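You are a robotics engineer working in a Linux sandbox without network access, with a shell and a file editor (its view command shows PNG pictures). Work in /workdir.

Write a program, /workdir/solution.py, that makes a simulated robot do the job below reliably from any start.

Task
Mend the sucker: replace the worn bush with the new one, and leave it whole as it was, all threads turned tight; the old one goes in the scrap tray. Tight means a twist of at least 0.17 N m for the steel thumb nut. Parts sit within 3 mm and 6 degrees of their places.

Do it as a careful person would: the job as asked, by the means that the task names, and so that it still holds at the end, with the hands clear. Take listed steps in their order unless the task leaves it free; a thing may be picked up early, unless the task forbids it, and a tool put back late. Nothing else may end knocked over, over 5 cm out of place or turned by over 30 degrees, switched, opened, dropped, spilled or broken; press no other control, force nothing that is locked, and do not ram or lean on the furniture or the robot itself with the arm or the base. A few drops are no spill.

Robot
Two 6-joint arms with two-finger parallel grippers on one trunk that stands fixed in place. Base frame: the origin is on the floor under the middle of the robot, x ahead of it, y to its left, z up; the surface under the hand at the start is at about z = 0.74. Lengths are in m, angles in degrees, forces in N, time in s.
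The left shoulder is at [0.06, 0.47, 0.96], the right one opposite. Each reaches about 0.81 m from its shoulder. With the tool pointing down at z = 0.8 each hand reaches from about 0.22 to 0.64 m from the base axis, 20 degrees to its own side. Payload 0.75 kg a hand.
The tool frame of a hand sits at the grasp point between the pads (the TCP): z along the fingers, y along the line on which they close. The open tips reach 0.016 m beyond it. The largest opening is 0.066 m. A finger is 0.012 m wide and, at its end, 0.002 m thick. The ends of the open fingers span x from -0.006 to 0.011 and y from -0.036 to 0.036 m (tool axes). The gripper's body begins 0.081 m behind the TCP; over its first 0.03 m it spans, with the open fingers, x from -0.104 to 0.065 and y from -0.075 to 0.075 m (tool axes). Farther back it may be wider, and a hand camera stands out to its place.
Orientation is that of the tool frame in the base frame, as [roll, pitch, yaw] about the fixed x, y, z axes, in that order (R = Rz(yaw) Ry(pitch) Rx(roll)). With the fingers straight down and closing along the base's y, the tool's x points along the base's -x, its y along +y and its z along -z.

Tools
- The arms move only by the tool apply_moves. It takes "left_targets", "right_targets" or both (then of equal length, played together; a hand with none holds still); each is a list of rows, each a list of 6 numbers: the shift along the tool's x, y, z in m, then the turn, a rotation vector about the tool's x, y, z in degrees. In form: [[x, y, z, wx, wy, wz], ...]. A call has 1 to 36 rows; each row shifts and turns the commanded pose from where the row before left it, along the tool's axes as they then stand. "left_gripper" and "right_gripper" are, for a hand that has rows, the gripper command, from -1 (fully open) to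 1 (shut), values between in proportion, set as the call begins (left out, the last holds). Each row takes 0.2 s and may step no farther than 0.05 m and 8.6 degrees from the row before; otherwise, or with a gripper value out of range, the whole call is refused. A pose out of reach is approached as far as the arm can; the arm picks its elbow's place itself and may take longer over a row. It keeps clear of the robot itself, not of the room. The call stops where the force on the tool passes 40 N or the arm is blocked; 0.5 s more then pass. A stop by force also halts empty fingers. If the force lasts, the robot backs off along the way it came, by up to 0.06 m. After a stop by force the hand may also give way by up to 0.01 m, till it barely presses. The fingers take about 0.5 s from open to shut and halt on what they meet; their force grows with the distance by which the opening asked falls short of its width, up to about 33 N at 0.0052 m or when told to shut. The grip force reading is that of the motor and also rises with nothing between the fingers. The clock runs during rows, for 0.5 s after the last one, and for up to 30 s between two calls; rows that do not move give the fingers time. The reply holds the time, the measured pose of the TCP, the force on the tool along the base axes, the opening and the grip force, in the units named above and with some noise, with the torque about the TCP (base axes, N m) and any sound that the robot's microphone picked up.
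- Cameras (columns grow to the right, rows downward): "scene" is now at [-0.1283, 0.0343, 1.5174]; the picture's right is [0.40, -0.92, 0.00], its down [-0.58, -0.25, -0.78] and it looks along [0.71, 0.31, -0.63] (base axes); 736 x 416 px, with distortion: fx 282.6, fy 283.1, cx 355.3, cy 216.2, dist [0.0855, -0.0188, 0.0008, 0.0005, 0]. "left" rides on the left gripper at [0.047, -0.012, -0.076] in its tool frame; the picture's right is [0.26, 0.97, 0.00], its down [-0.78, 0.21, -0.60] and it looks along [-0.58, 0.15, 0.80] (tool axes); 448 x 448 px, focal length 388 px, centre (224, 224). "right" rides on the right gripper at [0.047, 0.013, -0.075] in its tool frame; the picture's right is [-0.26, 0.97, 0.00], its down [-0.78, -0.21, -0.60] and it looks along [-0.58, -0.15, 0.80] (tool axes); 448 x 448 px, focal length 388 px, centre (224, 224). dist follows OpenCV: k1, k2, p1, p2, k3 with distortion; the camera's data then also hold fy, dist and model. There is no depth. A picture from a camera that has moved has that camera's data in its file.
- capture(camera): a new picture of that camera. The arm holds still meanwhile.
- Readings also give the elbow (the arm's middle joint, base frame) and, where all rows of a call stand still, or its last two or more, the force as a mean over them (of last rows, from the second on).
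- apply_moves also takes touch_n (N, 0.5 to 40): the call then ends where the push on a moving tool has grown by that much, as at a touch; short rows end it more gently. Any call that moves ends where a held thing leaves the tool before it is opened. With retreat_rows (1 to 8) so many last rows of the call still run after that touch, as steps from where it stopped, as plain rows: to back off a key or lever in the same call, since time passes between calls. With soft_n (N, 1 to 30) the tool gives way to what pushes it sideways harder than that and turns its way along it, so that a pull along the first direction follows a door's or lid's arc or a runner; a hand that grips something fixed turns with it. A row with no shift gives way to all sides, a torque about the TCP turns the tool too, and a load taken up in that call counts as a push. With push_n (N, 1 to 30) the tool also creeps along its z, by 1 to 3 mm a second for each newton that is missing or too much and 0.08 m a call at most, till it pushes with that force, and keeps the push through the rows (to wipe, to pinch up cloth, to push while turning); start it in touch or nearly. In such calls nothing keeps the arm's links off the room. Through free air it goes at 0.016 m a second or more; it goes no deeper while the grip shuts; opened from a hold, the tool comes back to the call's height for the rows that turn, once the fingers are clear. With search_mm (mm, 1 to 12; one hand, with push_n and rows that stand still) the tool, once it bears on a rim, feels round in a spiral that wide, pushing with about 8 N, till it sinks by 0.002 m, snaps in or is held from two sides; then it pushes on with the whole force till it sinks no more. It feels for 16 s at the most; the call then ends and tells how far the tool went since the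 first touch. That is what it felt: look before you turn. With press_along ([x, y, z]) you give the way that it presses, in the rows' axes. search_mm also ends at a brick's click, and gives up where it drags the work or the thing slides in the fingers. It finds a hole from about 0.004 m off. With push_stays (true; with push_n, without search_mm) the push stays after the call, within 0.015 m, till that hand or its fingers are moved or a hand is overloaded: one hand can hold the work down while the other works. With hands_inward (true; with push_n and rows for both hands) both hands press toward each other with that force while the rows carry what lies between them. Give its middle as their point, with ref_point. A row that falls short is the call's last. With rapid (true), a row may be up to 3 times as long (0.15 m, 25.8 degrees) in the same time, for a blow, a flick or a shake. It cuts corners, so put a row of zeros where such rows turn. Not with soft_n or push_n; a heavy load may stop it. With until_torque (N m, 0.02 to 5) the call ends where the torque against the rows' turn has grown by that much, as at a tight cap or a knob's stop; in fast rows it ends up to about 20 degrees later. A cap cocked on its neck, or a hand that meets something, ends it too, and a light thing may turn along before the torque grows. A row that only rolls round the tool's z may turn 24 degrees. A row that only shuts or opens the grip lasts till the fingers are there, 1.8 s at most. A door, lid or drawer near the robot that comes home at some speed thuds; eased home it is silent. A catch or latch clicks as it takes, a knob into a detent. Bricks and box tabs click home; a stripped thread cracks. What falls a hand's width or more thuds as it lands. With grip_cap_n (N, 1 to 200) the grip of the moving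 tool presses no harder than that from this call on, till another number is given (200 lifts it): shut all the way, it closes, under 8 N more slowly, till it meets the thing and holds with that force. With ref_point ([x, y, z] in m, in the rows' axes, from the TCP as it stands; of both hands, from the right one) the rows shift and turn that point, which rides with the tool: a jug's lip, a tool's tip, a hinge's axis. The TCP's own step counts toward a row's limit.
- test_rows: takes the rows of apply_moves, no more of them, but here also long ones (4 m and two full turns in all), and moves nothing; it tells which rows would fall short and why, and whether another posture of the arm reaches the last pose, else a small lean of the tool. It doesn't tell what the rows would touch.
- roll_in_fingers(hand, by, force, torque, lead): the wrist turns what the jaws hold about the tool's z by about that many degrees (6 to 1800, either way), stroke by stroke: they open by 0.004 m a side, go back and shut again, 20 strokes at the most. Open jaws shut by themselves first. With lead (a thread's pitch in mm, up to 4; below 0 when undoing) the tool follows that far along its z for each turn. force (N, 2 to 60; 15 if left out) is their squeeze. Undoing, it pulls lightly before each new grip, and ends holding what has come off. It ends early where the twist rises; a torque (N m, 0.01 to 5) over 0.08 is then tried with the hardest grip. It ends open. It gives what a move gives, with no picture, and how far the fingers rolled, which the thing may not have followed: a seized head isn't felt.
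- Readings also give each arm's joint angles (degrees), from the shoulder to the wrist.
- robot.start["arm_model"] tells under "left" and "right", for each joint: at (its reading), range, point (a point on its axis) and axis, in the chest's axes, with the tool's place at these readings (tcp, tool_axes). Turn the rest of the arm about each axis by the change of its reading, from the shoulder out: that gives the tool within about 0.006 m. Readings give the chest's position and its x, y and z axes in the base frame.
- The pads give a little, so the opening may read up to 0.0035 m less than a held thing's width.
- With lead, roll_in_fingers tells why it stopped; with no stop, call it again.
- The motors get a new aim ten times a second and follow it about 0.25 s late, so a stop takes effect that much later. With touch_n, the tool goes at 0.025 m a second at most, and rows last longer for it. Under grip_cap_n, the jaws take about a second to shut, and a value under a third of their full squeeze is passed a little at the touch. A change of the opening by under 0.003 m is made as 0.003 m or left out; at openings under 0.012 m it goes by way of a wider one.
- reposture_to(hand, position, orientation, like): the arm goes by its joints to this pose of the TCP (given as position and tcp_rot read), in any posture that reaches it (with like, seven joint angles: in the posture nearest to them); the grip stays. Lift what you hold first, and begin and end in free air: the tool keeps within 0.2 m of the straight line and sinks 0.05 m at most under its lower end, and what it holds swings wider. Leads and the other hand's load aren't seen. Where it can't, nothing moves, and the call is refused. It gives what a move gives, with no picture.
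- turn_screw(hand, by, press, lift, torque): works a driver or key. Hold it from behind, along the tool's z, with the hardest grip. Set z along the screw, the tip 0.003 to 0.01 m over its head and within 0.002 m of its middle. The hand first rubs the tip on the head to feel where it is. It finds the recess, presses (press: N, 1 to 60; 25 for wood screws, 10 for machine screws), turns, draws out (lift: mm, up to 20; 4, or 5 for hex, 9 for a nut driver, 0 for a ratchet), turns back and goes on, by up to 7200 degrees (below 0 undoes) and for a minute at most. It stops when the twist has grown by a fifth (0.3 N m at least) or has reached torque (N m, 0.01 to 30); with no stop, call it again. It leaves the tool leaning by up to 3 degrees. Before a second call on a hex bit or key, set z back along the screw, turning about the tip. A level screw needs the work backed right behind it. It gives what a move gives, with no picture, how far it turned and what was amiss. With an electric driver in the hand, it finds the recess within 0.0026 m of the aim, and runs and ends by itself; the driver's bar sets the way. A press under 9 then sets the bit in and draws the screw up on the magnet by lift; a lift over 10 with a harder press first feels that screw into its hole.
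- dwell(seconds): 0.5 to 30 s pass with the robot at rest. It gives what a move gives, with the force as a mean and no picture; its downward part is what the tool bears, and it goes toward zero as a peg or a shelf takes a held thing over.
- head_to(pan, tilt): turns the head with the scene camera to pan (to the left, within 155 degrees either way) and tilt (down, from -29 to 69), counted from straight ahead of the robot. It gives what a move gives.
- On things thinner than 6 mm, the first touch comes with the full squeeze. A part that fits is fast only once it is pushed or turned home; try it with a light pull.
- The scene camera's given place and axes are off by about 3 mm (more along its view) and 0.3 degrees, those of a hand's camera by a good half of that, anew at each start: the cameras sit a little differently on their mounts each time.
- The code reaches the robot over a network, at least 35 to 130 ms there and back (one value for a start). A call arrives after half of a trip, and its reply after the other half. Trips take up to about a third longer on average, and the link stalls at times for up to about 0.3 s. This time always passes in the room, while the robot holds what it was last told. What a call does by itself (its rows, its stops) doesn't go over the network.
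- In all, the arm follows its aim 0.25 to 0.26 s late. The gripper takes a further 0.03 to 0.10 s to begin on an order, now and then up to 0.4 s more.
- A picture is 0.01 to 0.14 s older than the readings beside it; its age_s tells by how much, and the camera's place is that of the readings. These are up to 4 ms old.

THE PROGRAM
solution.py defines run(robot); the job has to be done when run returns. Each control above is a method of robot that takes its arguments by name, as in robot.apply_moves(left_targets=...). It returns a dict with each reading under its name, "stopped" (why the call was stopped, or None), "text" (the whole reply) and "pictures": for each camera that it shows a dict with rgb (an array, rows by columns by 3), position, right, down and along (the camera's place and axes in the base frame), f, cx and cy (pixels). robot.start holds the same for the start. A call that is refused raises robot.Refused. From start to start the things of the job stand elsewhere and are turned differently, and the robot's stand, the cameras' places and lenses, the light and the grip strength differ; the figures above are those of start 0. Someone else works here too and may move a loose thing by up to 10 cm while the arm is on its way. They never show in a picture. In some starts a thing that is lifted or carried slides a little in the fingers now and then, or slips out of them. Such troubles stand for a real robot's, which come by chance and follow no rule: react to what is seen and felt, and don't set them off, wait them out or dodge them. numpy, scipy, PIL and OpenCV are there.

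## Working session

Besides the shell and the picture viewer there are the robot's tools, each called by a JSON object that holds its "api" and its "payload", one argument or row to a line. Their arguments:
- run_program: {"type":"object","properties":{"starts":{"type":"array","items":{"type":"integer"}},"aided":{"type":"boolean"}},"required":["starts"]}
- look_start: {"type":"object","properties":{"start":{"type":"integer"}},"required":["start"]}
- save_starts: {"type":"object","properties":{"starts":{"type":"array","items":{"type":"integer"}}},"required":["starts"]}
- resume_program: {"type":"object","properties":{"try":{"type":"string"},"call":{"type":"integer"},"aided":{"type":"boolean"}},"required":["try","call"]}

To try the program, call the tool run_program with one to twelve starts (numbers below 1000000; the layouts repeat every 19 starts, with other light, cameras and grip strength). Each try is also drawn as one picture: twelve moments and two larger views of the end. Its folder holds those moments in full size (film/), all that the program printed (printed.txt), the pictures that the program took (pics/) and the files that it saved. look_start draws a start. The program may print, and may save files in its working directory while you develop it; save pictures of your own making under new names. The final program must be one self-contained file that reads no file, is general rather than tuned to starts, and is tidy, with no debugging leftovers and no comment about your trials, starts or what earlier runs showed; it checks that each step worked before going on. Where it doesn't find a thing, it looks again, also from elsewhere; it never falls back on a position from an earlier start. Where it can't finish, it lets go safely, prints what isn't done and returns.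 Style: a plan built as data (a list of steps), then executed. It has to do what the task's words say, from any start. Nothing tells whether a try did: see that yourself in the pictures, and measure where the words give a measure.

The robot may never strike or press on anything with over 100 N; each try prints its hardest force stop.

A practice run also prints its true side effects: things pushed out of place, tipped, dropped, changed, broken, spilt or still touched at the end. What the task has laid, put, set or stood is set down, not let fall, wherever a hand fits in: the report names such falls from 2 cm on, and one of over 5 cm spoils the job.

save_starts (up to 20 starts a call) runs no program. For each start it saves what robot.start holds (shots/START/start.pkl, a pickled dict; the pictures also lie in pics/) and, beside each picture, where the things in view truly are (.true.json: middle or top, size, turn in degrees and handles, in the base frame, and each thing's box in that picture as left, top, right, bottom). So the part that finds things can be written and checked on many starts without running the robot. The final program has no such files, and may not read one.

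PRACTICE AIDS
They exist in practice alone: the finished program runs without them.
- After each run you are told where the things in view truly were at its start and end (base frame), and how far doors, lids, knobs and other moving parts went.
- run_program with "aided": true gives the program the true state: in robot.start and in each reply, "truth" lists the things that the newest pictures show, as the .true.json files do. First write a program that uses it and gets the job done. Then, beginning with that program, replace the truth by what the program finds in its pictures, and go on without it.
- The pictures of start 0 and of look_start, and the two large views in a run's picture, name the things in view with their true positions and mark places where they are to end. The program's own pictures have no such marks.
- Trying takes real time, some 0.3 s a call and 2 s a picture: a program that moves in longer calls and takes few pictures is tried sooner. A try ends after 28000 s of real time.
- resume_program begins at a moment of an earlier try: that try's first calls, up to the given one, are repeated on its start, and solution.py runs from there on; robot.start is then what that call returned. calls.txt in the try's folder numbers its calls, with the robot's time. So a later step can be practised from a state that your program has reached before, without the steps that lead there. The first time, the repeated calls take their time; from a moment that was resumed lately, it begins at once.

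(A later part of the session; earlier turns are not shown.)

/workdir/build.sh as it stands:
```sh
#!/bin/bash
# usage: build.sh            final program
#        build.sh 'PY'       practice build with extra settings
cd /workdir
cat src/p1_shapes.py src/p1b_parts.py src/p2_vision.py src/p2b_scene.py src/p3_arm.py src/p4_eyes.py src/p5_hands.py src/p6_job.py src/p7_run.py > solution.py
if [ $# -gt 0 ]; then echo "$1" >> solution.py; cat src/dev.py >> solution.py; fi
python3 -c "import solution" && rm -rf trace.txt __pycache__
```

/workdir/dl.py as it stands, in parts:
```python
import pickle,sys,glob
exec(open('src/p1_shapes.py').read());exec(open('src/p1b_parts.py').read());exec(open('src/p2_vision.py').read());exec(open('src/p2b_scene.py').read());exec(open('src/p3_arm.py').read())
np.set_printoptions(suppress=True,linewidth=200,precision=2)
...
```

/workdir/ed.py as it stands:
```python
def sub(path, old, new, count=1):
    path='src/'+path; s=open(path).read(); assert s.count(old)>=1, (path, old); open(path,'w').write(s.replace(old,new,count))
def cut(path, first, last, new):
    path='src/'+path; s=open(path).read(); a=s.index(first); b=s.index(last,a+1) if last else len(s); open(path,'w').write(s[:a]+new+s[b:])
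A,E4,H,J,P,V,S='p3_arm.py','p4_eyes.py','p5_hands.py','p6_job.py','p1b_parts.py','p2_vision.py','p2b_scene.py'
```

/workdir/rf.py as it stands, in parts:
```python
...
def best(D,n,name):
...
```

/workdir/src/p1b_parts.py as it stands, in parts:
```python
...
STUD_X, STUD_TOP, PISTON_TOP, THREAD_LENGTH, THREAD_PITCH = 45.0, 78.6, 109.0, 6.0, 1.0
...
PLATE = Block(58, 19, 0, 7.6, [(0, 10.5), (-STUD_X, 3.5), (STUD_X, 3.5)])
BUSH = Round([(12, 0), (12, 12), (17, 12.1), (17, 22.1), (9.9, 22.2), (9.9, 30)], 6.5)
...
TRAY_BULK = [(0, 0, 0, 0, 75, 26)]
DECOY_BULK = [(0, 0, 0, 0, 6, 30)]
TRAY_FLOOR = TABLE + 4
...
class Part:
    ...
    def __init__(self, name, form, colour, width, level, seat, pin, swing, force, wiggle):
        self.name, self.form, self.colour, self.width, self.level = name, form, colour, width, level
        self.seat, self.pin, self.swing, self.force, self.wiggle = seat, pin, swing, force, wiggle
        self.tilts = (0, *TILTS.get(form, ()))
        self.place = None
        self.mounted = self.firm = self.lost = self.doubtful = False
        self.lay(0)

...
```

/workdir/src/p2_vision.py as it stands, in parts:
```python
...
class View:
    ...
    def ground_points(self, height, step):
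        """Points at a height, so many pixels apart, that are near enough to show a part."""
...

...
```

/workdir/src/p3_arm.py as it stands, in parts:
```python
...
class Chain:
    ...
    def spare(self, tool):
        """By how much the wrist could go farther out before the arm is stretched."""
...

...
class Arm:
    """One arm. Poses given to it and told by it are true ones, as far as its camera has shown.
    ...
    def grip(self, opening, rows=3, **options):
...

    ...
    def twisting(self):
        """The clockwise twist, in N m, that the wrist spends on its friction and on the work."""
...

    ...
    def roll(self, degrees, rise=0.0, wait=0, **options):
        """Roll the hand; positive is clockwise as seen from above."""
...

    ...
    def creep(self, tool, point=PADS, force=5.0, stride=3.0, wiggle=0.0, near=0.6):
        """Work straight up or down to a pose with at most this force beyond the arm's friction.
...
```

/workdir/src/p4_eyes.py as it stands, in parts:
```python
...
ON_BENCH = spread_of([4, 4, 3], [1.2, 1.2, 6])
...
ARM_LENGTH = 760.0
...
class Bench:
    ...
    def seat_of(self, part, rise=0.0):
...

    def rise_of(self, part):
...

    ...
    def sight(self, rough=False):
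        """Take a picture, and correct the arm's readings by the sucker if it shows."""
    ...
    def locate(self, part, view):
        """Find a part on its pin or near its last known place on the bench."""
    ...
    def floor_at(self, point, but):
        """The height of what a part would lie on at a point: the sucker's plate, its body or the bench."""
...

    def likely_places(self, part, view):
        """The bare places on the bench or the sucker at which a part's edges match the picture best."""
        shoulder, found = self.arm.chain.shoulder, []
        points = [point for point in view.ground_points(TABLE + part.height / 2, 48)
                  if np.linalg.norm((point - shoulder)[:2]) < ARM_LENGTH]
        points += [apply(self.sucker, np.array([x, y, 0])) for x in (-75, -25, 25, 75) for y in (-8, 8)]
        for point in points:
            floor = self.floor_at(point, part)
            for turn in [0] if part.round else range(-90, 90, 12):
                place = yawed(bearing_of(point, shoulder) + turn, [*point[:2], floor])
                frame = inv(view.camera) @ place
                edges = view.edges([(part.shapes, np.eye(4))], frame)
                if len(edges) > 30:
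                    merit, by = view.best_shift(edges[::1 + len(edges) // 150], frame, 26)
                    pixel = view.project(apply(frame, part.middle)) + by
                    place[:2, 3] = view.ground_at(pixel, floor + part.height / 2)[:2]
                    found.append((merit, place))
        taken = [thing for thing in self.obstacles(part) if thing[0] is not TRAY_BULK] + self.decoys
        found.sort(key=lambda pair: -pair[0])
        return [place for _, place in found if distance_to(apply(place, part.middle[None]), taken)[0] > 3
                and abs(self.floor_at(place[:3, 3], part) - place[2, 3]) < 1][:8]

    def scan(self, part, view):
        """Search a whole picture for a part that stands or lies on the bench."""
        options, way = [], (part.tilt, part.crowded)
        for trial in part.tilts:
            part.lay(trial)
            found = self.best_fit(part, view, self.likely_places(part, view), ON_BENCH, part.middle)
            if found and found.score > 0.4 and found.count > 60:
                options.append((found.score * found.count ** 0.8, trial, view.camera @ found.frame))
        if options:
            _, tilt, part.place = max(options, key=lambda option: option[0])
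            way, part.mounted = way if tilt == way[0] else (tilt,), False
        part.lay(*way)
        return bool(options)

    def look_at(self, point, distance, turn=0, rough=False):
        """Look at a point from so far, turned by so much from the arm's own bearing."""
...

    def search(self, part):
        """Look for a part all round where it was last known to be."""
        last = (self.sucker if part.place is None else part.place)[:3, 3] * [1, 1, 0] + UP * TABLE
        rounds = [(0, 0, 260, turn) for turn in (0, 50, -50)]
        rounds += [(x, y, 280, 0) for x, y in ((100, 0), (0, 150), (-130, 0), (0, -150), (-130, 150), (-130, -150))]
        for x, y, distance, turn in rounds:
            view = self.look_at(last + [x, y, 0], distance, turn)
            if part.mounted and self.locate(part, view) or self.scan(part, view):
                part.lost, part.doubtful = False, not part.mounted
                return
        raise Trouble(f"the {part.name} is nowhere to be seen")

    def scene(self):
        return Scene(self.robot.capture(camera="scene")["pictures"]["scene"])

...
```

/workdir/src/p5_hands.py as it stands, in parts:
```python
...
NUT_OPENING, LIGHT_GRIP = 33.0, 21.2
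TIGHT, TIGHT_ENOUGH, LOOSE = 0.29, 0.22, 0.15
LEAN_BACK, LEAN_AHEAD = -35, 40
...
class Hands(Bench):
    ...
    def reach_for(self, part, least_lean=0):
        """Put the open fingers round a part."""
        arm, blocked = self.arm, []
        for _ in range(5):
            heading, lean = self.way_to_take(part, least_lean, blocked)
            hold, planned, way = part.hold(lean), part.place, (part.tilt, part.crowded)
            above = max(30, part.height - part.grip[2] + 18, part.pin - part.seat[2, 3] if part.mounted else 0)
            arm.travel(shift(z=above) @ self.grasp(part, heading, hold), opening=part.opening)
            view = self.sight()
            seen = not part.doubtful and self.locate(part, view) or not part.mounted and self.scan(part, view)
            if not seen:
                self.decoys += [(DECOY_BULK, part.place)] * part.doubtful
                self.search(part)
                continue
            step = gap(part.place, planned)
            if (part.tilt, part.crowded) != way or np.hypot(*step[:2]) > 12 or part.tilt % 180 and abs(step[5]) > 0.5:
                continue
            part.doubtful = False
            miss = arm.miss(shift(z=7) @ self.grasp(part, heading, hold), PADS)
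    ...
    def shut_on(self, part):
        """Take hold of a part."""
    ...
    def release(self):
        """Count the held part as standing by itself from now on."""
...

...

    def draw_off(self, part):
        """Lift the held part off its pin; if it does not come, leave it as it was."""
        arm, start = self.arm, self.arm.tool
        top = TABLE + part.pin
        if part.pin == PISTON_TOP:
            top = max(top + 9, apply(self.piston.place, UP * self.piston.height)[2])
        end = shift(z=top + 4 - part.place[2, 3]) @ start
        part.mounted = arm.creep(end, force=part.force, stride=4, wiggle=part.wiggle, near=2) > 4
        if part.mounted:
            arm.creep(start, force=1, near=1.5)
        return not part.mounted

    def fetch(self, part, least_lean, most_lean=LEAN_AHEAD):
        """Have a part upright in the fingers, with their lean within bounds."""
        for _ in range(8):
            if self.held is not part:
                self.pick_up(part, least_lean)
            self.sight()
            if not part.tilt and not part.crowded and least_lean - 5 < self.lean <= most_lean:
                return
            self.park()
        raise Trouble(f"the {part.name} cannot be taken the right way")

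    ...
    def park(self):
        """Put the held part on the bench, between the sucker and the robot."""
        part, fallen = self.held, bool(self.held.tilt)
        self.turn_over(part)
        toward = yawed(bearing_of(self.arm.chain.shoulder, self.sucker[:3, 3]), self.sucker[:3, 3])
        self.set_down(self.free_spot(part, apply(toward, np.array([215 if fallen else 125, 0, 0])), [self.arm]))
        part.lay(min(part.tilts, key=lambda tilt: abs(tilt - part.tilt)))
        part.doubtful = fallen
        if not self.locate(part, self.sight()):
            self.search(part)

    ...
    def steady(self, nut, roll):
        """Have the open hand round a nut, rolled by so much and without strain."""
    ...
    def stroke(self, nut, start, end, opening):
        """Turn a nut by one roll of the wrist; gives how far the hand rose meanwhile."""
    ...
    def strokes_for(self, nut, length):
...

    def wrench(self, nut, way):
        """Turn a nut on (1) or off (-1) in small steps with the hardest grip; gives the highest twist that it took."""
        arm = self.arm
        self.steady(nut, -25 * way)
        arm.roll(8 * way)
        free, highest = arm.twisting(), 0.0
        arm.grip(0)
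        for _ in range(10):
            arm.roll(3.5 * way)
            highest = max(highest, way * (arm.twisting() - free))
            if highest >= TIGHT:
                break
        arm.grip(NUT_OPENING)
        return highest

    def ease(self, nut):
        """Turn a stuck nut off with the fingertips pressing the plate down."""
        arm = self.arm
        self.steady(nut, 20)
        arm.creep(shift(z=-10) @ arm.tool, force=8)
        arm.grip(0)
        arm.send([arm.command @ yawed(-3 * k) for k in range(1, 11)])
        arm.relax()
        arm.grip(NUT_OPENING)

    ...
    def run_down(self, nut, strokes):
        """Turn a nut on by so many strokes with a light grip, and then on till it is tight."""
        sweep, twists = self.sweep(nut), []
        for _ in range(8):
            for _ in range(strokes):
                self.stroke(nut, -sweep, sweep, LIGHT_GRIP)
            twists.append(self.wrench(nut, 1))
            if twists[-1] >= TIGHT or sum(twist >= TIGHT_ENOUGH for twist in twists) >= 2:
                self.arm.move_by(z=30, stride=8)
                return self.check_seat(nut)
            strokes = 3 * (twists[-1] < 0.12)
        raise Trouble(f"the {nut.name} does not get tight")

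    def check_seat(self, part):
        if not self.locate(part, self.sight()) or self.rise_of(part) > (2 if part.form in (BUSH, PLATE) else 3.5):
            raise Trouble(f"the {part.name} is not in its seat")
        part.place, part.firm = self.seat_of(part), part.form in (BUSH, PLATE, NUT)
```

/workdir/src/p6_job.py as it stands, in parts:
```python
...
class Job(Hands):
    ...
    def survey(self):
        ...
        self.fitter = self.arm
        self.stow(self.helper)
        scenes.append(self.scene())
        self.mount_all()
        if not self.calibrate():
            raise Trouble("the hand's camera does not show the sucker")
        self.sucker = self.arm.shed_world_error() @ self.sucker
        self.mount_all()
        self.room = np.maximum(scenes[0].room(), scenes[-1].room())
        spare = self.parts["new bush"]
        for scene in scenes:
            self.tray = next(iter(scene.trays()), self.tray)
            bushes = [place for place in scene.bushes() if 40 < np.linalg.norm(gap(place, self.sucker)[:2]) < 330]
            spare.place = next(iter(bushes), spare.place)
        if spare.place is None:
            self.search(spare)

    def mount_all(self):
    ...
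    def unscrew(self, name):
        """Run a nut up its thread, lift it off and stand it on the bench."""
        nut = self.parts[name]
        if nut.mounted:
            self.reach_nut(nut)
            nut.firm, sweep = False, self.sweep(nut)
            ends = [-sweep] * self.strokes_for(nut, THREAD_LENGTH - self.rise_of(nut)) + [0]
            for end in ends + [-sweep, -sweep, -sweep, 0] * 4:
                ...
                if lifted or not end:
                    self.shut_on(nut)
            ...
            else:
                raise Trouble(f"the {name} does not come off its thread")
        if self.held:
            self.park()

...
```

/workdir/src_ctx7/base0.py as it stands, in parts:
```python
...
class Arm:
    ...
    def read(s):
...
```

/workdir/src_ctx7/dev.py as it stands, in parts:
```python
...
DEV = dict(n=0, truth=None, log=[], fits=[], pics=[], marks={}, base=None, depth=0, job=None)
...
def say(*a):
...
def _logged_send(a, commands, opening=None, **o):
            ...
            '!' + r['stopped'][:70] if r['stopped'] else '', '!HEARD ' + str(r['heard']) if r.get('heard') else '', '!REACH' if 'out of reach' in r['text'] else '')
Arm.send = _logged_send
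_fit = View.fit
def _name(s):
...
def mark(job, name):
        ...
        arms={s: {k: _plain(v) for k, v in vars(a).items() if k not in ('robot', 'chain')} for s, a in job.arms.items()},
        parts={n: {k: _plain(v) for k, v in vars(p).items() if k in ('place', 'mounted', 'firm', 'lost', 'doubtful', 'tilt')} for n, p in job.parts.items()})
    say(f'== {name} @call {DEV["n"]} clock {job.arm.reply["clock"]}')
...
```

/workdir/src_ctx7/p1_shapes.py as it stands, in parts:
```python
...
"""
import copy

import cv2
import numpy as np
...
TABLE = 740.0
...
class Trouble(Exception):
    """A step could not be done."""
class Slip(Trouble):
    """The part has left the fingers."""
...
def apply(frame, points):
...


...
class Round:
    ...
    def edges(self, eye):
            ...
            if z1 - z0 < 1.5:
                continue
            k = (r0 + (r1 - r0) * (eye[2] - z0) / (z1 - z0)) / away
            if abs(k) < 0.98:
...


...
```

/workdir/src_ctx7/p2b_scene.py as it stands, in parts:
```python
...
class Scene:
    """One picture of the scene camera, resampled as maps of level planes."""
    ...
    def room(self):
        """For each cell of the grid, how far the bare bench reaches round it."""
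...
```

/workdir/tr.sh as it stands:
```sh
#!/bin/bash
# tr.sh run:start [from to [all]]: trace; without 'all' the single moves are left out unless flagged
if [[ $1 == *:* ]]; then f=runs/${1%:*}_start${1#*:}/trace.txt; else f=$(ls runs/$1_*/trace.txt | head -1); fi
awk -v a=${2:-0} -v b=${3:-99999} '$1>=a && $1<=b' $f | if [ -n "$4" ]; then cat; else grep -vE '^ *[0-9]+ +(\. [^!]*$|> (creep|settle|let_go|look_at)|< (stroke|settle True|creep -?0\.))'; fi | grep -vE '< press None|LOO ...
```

View /workdir/v/a.png

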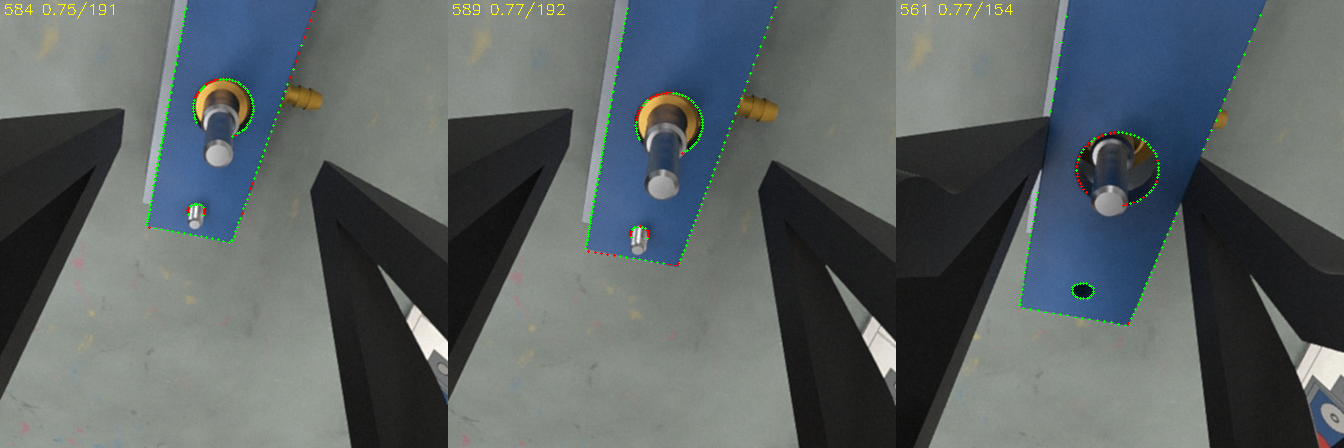

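```bash
cd /workdir && cat > steps.sh <<'E'
#!/bin/bash
# steps.sh RUN: seconds per step and the twists
for r in runs/$1_*; do echo -n "${r#runs/} "; awk '$2=="==" {if (t!="") printf "%.0f ", $7-t; t=$7} END {print ""}' $r/trace.txt; [ -n "$2" ] && awk '/#####/ && /nut/ {printf " |%s", substr($3,1,2)} /< wrench/ {printf " %.0f", 100*$4} END {print ""}' $r/trace.txt; done
E
chmod +x steps.sh; ./steps.sh 047 1; ./tr.sh 047:16 549 561 all | cut -c1-130;  ./tr.sh 047:18 402 414 all | cut -c1-130
```

```text
047_start1 23 36 33 27 38 56 121 165 35 52 24 100 119 220 164 21 18 47 59 9 
 |lo 11 |lo 22 6 |un |un |sc 23 39 |sc 38 |ti 37 |ti 43
047_start12 25 70 38 32 54 42 120 195 36 52 62 75 50 277 168 28 20 46 59 9 
 |lo 15 |lo 14 |un |un |sc 31 |sc 34 |ti 37 |ti 29
047_start13 26 37 37 35 68 100 126 268 37 55 5 68 50 100 
 |lo 18 13 |lo 40 30 34 11 |un |un |un |un |sc |sc |sc |sc
047_start14 24 36 34 27 52 67 113 114 32 52 57 63 103 149 167 20 19 45 94 7 
 |lo 21 8 |lo 41 38 11 |un |un |sc 30 |sc 30 |ti 29 |ti 40
047_start16 26 41 37 32 252 43 187 173 73 51 162 99 59 302 234 24 22 54 76 11 
 |lo 15 23 18 22 21 19 18 14 |lo 12 |un |un |sc 29 |sc 30 |ti 29 |ti 34
047_start18 24 68 36 28 59 54 117 126 34 86 6 124 49 220 
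 |lo 18 10 |lo 18 5 |un |un |sc |sc |sc |sc
047_start2 24 36 34 30 39 44 116 116 30 58 57 83 46 152 158 16 18 46 100 7 
 |lo 15 |lo 12 |un |un |sc 29 |sc 29 |ti 35 |ti 36
047_start4 24 38 38 33 62 59 131 179 38 54 5 95 53 235 175 21 22 51 74 8 
 |lo 16 8 |lo 18 8 |un |un |sc 41 |sc 32 |ti 32 |ti 34
047_start5 25 37 36 31 62 56 123 159 37 74 5 66 45 226 176 21 18 50 90 9 
 |lo 17 13 |lo 20 8 |un |un |sc 29 |sc 31 |ti 35 |ti 31
047_start6 25 38 36 31 64 53 116 162 35 50 5 98 51 227 159 21 18 45 65 8 
 |lo 16 12 |lo 19 7 |un |un |sc 10 32 |sc 36 |ti 32 |ti 33
047_start8 24 40 34 35 63 43 118 175 36 53 59 53 50 226 176 24 19 48 70 10 
 |lo 17 11 |lo 14 |un |un |sc 29 |sc 31 |ti 29 |ti 33
047_start9 26 67 36 28 50 67 116 122 35 52 61 65 120 174 173 23 18 71 84 9 
 |lo 13 |lo 34 35 1 |un |un |sc 33 |sc 31 |ti 32 |ti 34
549 pads [0.2 0 62.9] hd -91 lag [0.3 -0.6 -0.2 -0.1 -0.2 0] eff -4.5 w 37.0 g 33 F [9 -4 4] Tz -0.05 tw 0.02 
550 > draw_off plate
550 > creep @[-3.1 -0.5 96.5] force=12 stride=4 wiggle=1.50 near=2
551 foot [0.8 -0.5 62] hd -92 lag [-0.1 1 0.4 -0.7 0 0.4] eff 7.8 w 37.0 g 33 F [0 0 -7] Tz 0.1 tw 0.10 
552 foot [1 0.1 64.9] hd -90 lag [-0.3 2 0.5 -1.2 0.5 -1.4] eff 15.7 w 37.0 g 33 F [7 -3 -12] Tz -0.24 tw -0.16 
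553 foot [1.1 0.4 65.7] hd -91 lag [-0.4 2.8 0.5 -1 0.5 0.2] eff 21.7 w 37.0 g 33 F [16 -6 -15] Tz 0.04 tw 0.17 
554 foot [1.5 0.1 67] hd -90 lag [-0.6 3.8 1.1 -1.6 0.7 -2.6] eff 29.8 w 37.0 g 33 F [24 -9 -21] Tz -0.41 tw -0.23 
556 foot [1.4 -0.4 69.4] hd -90 lag [0 0 0.1 0 0.1 -0] eff -0.3 w 37.0 g 33 F [2 -1 -3] Tz 0.16 tw 0.08 
557 foot [0.8 -0.7 69.4] hd -89 lag [0 0 0.1 -0.1 0.2 -0.6] eff -0.4 w 37.0 g 33 F [3 -1 -1] Tz -0.19 tw -0.02 
557 < creep 13.19
557 > creep @[-3.1 -0.5 74.8] force=1 near=1.50
558 foot [1 -0.2 67.8] hd -90 lag [0 -0.5 -0.9 -0.1 0.6 -0.2] eff -3.8 w 37.0 g 32 F [2 -1 2] Tz -0.13 tw -0.01 
559 foot [0.2 -1.1 62.8] hd -91 lag [0.1 -0.7 -0.4 0.5 -0.2 -0.4] eff -5.2 w 37.0 g 32 F [-3 1 2] Tz -0.02 tw 0.00 
560 foot [0.1 -1.2 62.7] hd -91 lag [0.1 -0.9 -0.3 0.5 0 -0.2] eff -6.7 w 37.0 g 33 F [-2 1 3] Tz -0.08 tw 0.02 
561 foot [-0.1 -0.8 61.2] hd -91 lag [0.3 -1 -0.4 0.5 -0.2 -0.1] eff -8.2 w 37.0 g 33 F [-1 0 4] Tz -0.07 tw -0.00 
561 < creep 0.29
561 STEP RAISED the plate does not come off
561 > recover
402 foot [2.2 2.4 48.9] hd -36 lag [0.2 4.7 1.5 -0.2 1 -1.9] eff 38.1 w 32.8 g 33 F [15 -9 -24] Tz -0.23 tw -0.30 
404 foot [5.8 6.6 53.3] hd -46 lag [-0.1 0 0 0.1 0.1 -0.1] eff -0.2 w 32.0 g 32 F [-5 2 -3] Tz 0.02 tw 0.00 
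405 foot [5.6 6.9 53.4] hd -38 lag [-0.1 0 0 -0.2 0.1 -0.6] eff -0.3 w 32.0 g 33 F [6 -2 -2] Tz -0.01 tw -0.06 
405 < creep 68.60
405 > creep @[-1.6 -1.7 68.1] force=1 near=1.50
406 foot [3.7 4.3 51.1] hd -40 lag [0 -0.7 -0.1 -0.1 -1 0.1] eff -5.9 w 32.0 g 33 F [15 -9 2] Tz -0.01 tw -0.00 
407 foot [3.5 4.1 51] hd -42 lag [0 -0.9 -0.4 -0.1 -0.8 0.1] eff -7.1 w 32.0 g 33 F [8 -6 2] Tz -0.03 tw -0.02 
408 foot [2.3 2.1 49.2] hd -42 lag [0 -1.1 -0.6 0.1 -1.1 -0] eff -9.0 w 32.0 g 33 F [14 -9 3] Tz 0.01 tw -0.00 
409 foot [2 1.7 48.3] hd -42 lag [0.1 -1.4 -0.6 0.1 -1.2 0.2] eff -11.3 w 32.0 g 33 F [7 -5 5] Tz -0.01 tw 0.00 
410 foot [1.9 1.6 48.1] hd -42 lag [0.1 -1.6 -0.7 0.1 -1.1 0.1] eff -13.3 w 32.0 g 33 F [-2 1 4] Tz 0.04 tw 0.02 
411 foot [1.9 1.6 48] hd -43 lag [0.2 -1.8 -0.8 0.1 -1 -0] eff -14.5 w 32.0 g 33 F [5 -3 8] Tz -0.01 tw -0.01 
412 foot [1.9 1.6 48] hd -43 lag [0.2 -1.6 -0.7 0.1 -0.9 -0] eff -13.1 w 32.0 g 33 F [-1 -1 3] Tz 0.04 tw 0.02 
413 foot [1.3 1.1 45.3] hd -43 lag [0.2 -1.7 -1 0.1 -1.3 -0.1] eff -13.5 w 32.0 g 33 F [0 0 4] Tz 0.08 tw 0.02 
414 foot [1.1 1.1 43.7] hd -43 lag [0.2 -1.7 -1.3 0.2 -0.8 -0.2] eff -13.6 w 32.0 g 33 F [6 -5 6] Tz 0.05 tw 0.01 
```

```bash
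cd /workdir && cat > wr.py <<'E'
import sys,re,glob
for run in sys.argv[1:]:
    on=False
    for l in open(glob.glob('runs/%s_start%s'%tuple(run.split(':')))[0]+'/trace.txt'):
        if '#####' in l: step=' '.join(l.split()[2:4])
        if '> wrench' in l: on=True;rows=[];n=l.split()[0]
        elif '< wrench' in l: on=False;print(run,n,step,l.split()[-1],' '.join(rows))
        elif on and ' hd ' in l:
            m=re.search(r'hd (\S+).* w (\S+) .* tw (\S+)',l)
            if float(m[2])<26: rows.append(f'{m[1]}:{100*float(m[3]):.0f}')
            else: rows=[f'({m[1]}:{100*float(m[3]):.0f})']
E
python3 wr.py 047:16 047:8 047:2; grep -h "stance" runs/047_start16/trace.txt | sed -n 5,8p; grep -h "== 1[57]" runs/047_start{16,8,12}/trace.txt
```

```text
047:16 92 loosen second 0.15 (-40:-7)
047:16 111 loosen second 0.23 (-38:-3)
047:16 125 loosen second 0.18 (-39:-10)
047:16 153 loosen second 0.22 (-39:-7)
047:16 179 loosen second 0.21 (-40:-10)
047:16 215 loosen second 0.19 (-39:-9)
047:16 240 loosen second 0.18 (-40:-9)
047:16 269 loosen second 0.14 (-39:-10)
047:16 314 loosen first 0.12 (-38:-1)
047:16 977 screw_on second 0.29 (-46:1)
047:16 1117 screw_on first 0.30 (-64:1)
047:16 1137 tighten second 0.29 (-64:3)
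047:16 1158 tighten first 0.34 (-53:0)
047:8 100 loosen second 0.17 (-36:-7)
047:8 118 loosen second 0.11 (-37:-5)
047:8 158 loosen first 0.14 (-66:-3)
047:8 708 screw_on second 0.29 (-40:6)
047:8 831 screw_on first 0.31 (-75:4)
047:8 846 tighten second 0.29 (-65:2)
047:8 868 tighten first 0.33 (-70:-1)
047:2 93 loosen second 0.15 (-26:-1)
047:2 126 loosen first 0.12 (-26:4)
047:2 610 screw_on second 0.29 (-34:2)
047:2 715 screw_on first 0.29 (-34:-0)
047:2 730 tighten second 0.35 (-30:6)
047:2 743 tighten first 0.36 (-30:9)
 581     < stance (-55.27,24)
 595 < stance (-71.35,27)
 619   < stance (-64.26,20.05)
 638 < stance (55.78,0)
1130 == 15 @call 1130 clock 1769.7
1168 == 17 @call 1168 clock 1815.7
 838 == 15 @call 838 clock 1185.5
 875 == 17 @call 875 clock 1227.8
 933 == 15 @call 933 clock 1297.3
 976 == 17 @call 976 clock 1345.2
```

```bash
cd /workdir && sed -i "s/            else: rows=/            elif len(rows)<2: rows=/" wr.py && python3 wr.py 047:16 047:8 047:2;  grep -h "stance" runs/047_start16/trace.txt | sed -n 3,4p
```

```text
047:16 92 loosen second 0.15 (-75:-1) -75:-5 -72:-16 -68:-14 -65:-8 -61:-9 -57:-7 -54:-9 -50:-10 -47:-14 -43:-11 -40:-12
047:16 111 loosen second 0.23 (-74:1) -74:1 -70:1 -67:-7 -64:-6 -60:-10 -56:-8 -53:-9 -49:-12 -46:-19 -42:-17 -39:-23
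047:16 125 loosen second 0.18 (-74:-1) -74:3 -70:0 -67:-5 -63:-6 -60:-12 -57:-14 -53:-10 -50:-15 -46:-17 -42:-15 -39:-19
047:16 153 loosen second 0.22 (-74:1) -74:1 -71:-4 -67:-5 -63:-7 -60:-10 -56:-8 -53:-12 -49:-10 -46:-12 -43:-19 -39:-21
047:16 179 loosen second 0.21 (-75:1) -74:-0 -71:-4 -67:-7 -64:-5 -60:-8 -57:-8 -53:-9 -50:-11 -47:-19 -43:-16 -39:-16
047:16 215 loosen second 0.19 (-74:-1) -74:-4 -71:-6 -67:-2 -63:-4 -60:-7 -57:-12 -53:-17 -49:-11 -46:-14 -42:-15 -39:-20
047:16 240 loosen second 0.18 (-75:-3) -74:1 -71:-0 -68:-7 -64:-1 -60:-5 -57:-7 -53:-10 -50:-12 -47:-15 -43:-22 -40:-20
047:16 269 loosen second 0.14 (-74:-5) -74:3 -71:-5 -67:-5 -64:-8 -60:-7 -57:-13 -53:-13 -50:-13 -46:-17 -43:-16 -39:-20
047:16 314 loosen first 0.12 (-73:-4) -73:-1 -71:-15 -67:-15 -64:-16 -60:-13 -56:-10 -53:-7 -50:-13 -46:-9 -42:-7 -39:-7
047:16 977 screw_on second 0.29 (-39:2) -39:2 -41:26 -44:32
047:16 1117 screw_on first 0.30 (-39:1) -39:1 -41:27 -44:28 -48:26 -52:16 -56:15 -59:22 -62:31
047:16 1137 tighten second 0.29 (-38:2) -38:2 -40:28 -44:27 -48:26 -52:20 -55:17 -59:22 -62:31
047:16 1158 tighten first 0.34 (-39:1) -39:2 -41:15 -45:19 -48:20 -51:35
047:8 100 loosen second 0.17 (-72:-1) -72:-1 -69:-16 -65:-11 -61:-2 -58:-7 -54:-6 -51:-7 -48:-16 -44:-14 -41:-17 -37:-16
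047:8 118 loosen second 0.11 (-72:-3) -72:2 -69:1 -65:1 -62:-2 -58:1 -54:-2 -51:-4 -47:-9 -44:-7 -41:-14 -37:-12
047:8 158 loosen first 0.14 (-101:-2) -101:-4 -98:-15 -94:-10 -90:-6 -87:-9 -83:-2 -80:-8 -76:-6 -73:-4 -70:-6 -66:-7
047:8 708 screw_on second 0.29 (-36:5) -36:6 -38:34
047:8 831 screw_on first 0.31 (-71:0) -72:-0 -73:31
047:8 846 tighten second 0.29 (-36:9) -36:6 -37:34 -41:27 -45:30 -49:17 -53:21 -56:22 -59:25 -62:38
047:8 868 tighten first 0.33 (-67:-2) -67:-0 -68:32
047:2 93 loosen second 0.15 (-62:-3) -61:-3 -59:-18 -55:-12 -51:-9 -48:-8 -44:-5 -41:-8 -37:-7 -34:-7 -30:-5 -26:-2
047:2 126 loosen first 0.12 (-62:-8) -62:-1 -60:-20 -55:-19 -52:-16 -48:-5 -44:-10 -41:-4 -37:-9 -34:-8 -30:-6 -27:-7
047:2 610 screw_on second 0.29 (-27:1) -27:1 -29:26 -32:30
047:2 715 screw_on first 0.29 (-27:3) -27:2 -29:28 -32:32
047:2 730 tighten second 0.35 (-27:-0) -27:1 -29:34
047:2 743 tighten first 0.36 (-27:0) -27:3 -28:36
 432     < stance (-25.51,6)
 528     < stance (-34.19,15)
```

```bash
cd /workdir && python3 - <<'E'
from ed import *
sub(H,'TIGHT, TIGHT_ENOUGH, LOOSE = 0.29, 0.22, 0.15','HARDEST, TIGHT, TIGHT_ENOUGH, LOOSE = 0.32, 0.25, 0.2, 0.11')
cut(H,'''    def wrench(self, nut, way):''','''    def ease(''','''    def wrench(self, nut, way):
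        """Turn a nut on (1) or off (-1) in small steps with the hardest grip; gives the highest twist that it took.

        A leaning hand strains against the stud more with each step, and that share is not counted.
        """
        arm = self.arm
        self.steady(nut, -25 * way)
        arm.roll(8 * way)
        free, highest = arm.twisting(), 0.0
        arm.grip(0)
        for k in range(9):
            arm.roll(3.5 * way)
            twist = way * (arm.twisting() - free)
            highest = max(highest, twist - 0.018 * k)
            if twist >= HARDEST:
                break
        arm.grip(NUT_OPENING)
        return highest

''')
sub(H,'strokes = 3 * (twists[-1] < 0.12)','strokes = 3 * (twists[-1] < LOOSE)')
cut(H,'''    def check_seat(self, part):''','''        part.place, part.firm = self.seat_of(part), part.form in''','''    def seated(self, part, view):
        return self.locate(part, view) and self.rise_of(part) < (2 if part.form in (BUSH, PLATE) else 3)

    def check_seat(self, part):
        """Look whether a part is home, from where the hand is or else from the front."""
        if not (self.seated(part, self.sight()) or self.seated(part, self.look_at(part.place[:3, 3], 150))):
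            raise Trouble(f"the {part.name} is not in its seat")
''')
sub(H,'''        part.mounted = arm.creep(end, force=part.force, stride=4, wiggle=part.wiggle, near=2) > 4
''','''        part.mounted = all(arm.creep(end, force=part.force, stride=4, wiggle=part.wiggle, near=2) > 4 for _ in range(pulls))
''')
sub(H,'def draw_off(self, part):','def draw_off(self, part, pulls=3):')
cut(J,'''            ends = [-sweep] * self.strokes_for''','''            else:
                raise Trouble(f"the {name} does not come off its thread")''','''            for number in range(self.strokes_for(nut, THREAD_LENGTH + 3 - self.rise_of(nut))):
                near_top = self.rise_of(nut) > THREAD_LENGTH - 0.8
                self.stroke(nut, sweep, 0 if near_top and number % 3 == 0 else -sweep, 0)
                if near_top:
                    self.shut_on(nut)
                    if self.draw_off(nut, 1):
                        break
                    self.release()
                    nut.place = self.seat_of(nut, THREAD_LENGTH)
''')
# searching
cut(E4,'''    def likely_places(''','''        points += [apply(self.sucker''','''    def may_lie_at(self, point):
        """Whether a point is in reach, and on the bare bench, at the sucker or in the tray."""
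        near = [(self.sucker, 140)] + ([] if self.tray is None else [(self.tray, 75)])
        if np.linalg.norm((point - self.arm.chain.shoulder)[:2]) > ARM_LENGTH:
            return False
        return (any(np.linalg.norm((point - place[:3, 3])[:2]) < radius for place, radius in near)
                or self.room[::3, ::3][np.linalg.norm(Scene.GRID[::3, ::3] - point[:2], axis=2) < 30].any())

    def likely_places(self, part, view, radius):
        """The places on the bench or the sucker at which a part's edges match the picture best."""
        shoulder, found = self.arm.chain.shoulder, []
        points = [point for point in view.ground_points(TABLE + part.height / 2, 48) if self.may_lie_at(point)]
''')
sub(E4,'''        for point in points:
            floor = self.floor_at(point, part)''','''        for point in points:
            if np.linalg.norm((point - part.place[:3, 3])[:2]) > radius:
                continue
            floor = self.floor_at(point, part)''')
sub(E4,'''    def scan(self, part, view):
        """Search a whole picture for a part that stands or lies on the bench."""''','''    def scan(self, part, view, radius=np.inf):
        """Search a picture for a part that stands or lies within a radius of its supposed place."""''')
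sub(E4,'self.likely_places(part, view), ON_BENCH','self.likely_places(part, view, radius), ON_BENCH')
sub(E4,'''            if found and found.score > 0.4 and found.count > 60:
                options.append((found.score * found.count ** 0.8,''','''            if found and found.score > 0.4 and found.least > 0.28 and found.count > 60:
                options.append(((found.score + found.least) * found.count ** 0.8,''')
cut(E4,'''    def search(self, part):''','''    def scene(self):''','''    def views_round(self, point):
        """Pictures of the bench at a point, and then farther and farther round it."""
        for turn in (0, 50, -50):
            yield self.look_at(point, 260, turn)
        for turn in (0, 60):
            for x, y in ((90, 0), (0, 150), (-130, 0), (0, -150), (-130, 150), (-130, -150), (-250, 60), (0, 280)):
                if 250 < np.linalg.norm((point + [x, y, 0] - self.arm.chain.shoulder)[:2]):
                    yield self.look_at(point + [x, y, 0], 280, turn)

    def search(self, part, *views):
        """Look for a part all round where it was last known to be, in the given pictures first."""
        if part.doubtful:
            self.decoys.append((DECOY_BULK, part.place))
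        else:
            part.last_known = part.place
        for view in itertools.chain(views, self.views_round(np.r_[part.last_known[:2, 3], TABLE])):
            if part.mounted and self.locate(part, view) or self.scan(part, view):
                part.lost, part.doubtful = False, not part.mounted
                return
        raise Trouble(f"the {part.name} is nowhere to be seen")

''')
sub('p1_shapes.py','import copy\n','import copy\nimport itertools\n')
sub(P,'self.place = None\n','self.place = self.last_known = None\n')
sub(P,'DECOY_BULK = [(0, 0, 0, 0, 6, 30)]','DECOY_BULK = [(0, 0, 0, 0, 10, 90)]')
cut(H,'''            seen = not part.doubtful and''','''                continue
            step = gap''','''            if not (self.scan(part, view, 35) if part.doubtful else self.locate(part, view)):
                self.search(part, *[] if part.mounted else [view])
''')
sub(H,'''        for _ in range(5):
            heading, lean = self.way_to_take''','''        for _ in range(8):
            heading, lean = self.way_to_take''')
sub(H,'''        part.doubtful = fallen
        if not self.locate(part, self.sight()):
            self.search(part)''','''        view = self.sight()
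        if not (self.scan(part, view, 35) if fallen else self.locate(part, view)):
            self.search(part, view)''')
sub(J,'''        if spare.place is None:
            self.search(spare)''','''        if spare.place is None:
            spare.place = self.sucker
            self.search(spare)''')
sub('dev.py',"'doubtful', 'tilt')","'doubtful', 'tilt', 'last_known')")
E
sed -n 1,200p t21.py | head -30
```

```text
import sys,time,pickle,glob
from dl import picture,load
from solution import *
np.set_printoptions(suppress=True,precision=2,linewidth=200)
def setup(D,mark):
    class R: start=D['start']
    job=Job(R); m=D['marks'][mark]
    job.sucker=m['job']['sucker']; job.tray=m['job']['tray']
    for n,d in m['parts'].items():
        for k,v in d.items(): setattr(job.parts[n],k,v)
    return job
def view_at(D,n):
    f=[f for f in D['fits'] if f['n']==n][-1]
    v=View(picture(D,n));v.hidden=np.unpackbits(f['hidden']).reshape(448,448);v.camera=f['camera'];return v
if __name__=='__main__':
    D=load(sys.argv[1]); job=setup(D,int(sys.argv[2])); part=job.parts[sys.argv[3]]
    for n in map(int,sys.argv[4:]):
        v=view_at(D,n); t=time.time(); out=[]
        for tilt in part.tilts:
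            part.lay(tilt)
            f=job.best_fit(part,v,job.likely_places(part,v),ON_BENCH,part.middle,least=0.2)
            if f: out.append(f'{tilt}: {f.score:.2f}/{f.count}={f.merit:.1f} {np.round(apply(inv(job.sucker)@v.camera@f.frame,np.zeros(3)))}')
        print(n,round(time.time()-t),' | '.join(out))
```

```bash
cd /workdir && python3 - <<'E'
from ed import *
sub(J,'self.room = np.maximum(scenes[0].room(), scenes[-1].room())','self.room = np.max([scene.room() for scene in scenes + [self.scene()]], axis=0)')
sub('dev.py','''Arm.send = _logged_send
''','''def _dropping_send(a, commands, opening=None, **o):
    J = DEV['job']
    if globals().get('DROP') and a.holding and len(commands) > 8 and not J.held.mounted:
        rng = DEV.setdefault('rng', np.random.default_rng(int(1e4 * a.read[0, 3]) + globals().get('SEED', 0)))
        done = DEV.setdefault('dropped', [])
        if rng.random() < DROP and (J.held.name, len(DEV['marks'])) not in done:
            done.append((J.held.name, len(DEV['marks']))); k = rng.integers(1, len(commands) - 1)
            _logged_send(a, commands[:k], opening, **o); a.holding = False
            say('!! DROP', J.held.name); _logged_send(a, commands[k:k + 1], J.held.opening)
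            raise Slip('drop')
    return _logged_send(a, commands, opening, **o)
Arm.send = _dropping_send
''')
E
./build.sh 'DROP=0.3'
```

```text
(no output)
```

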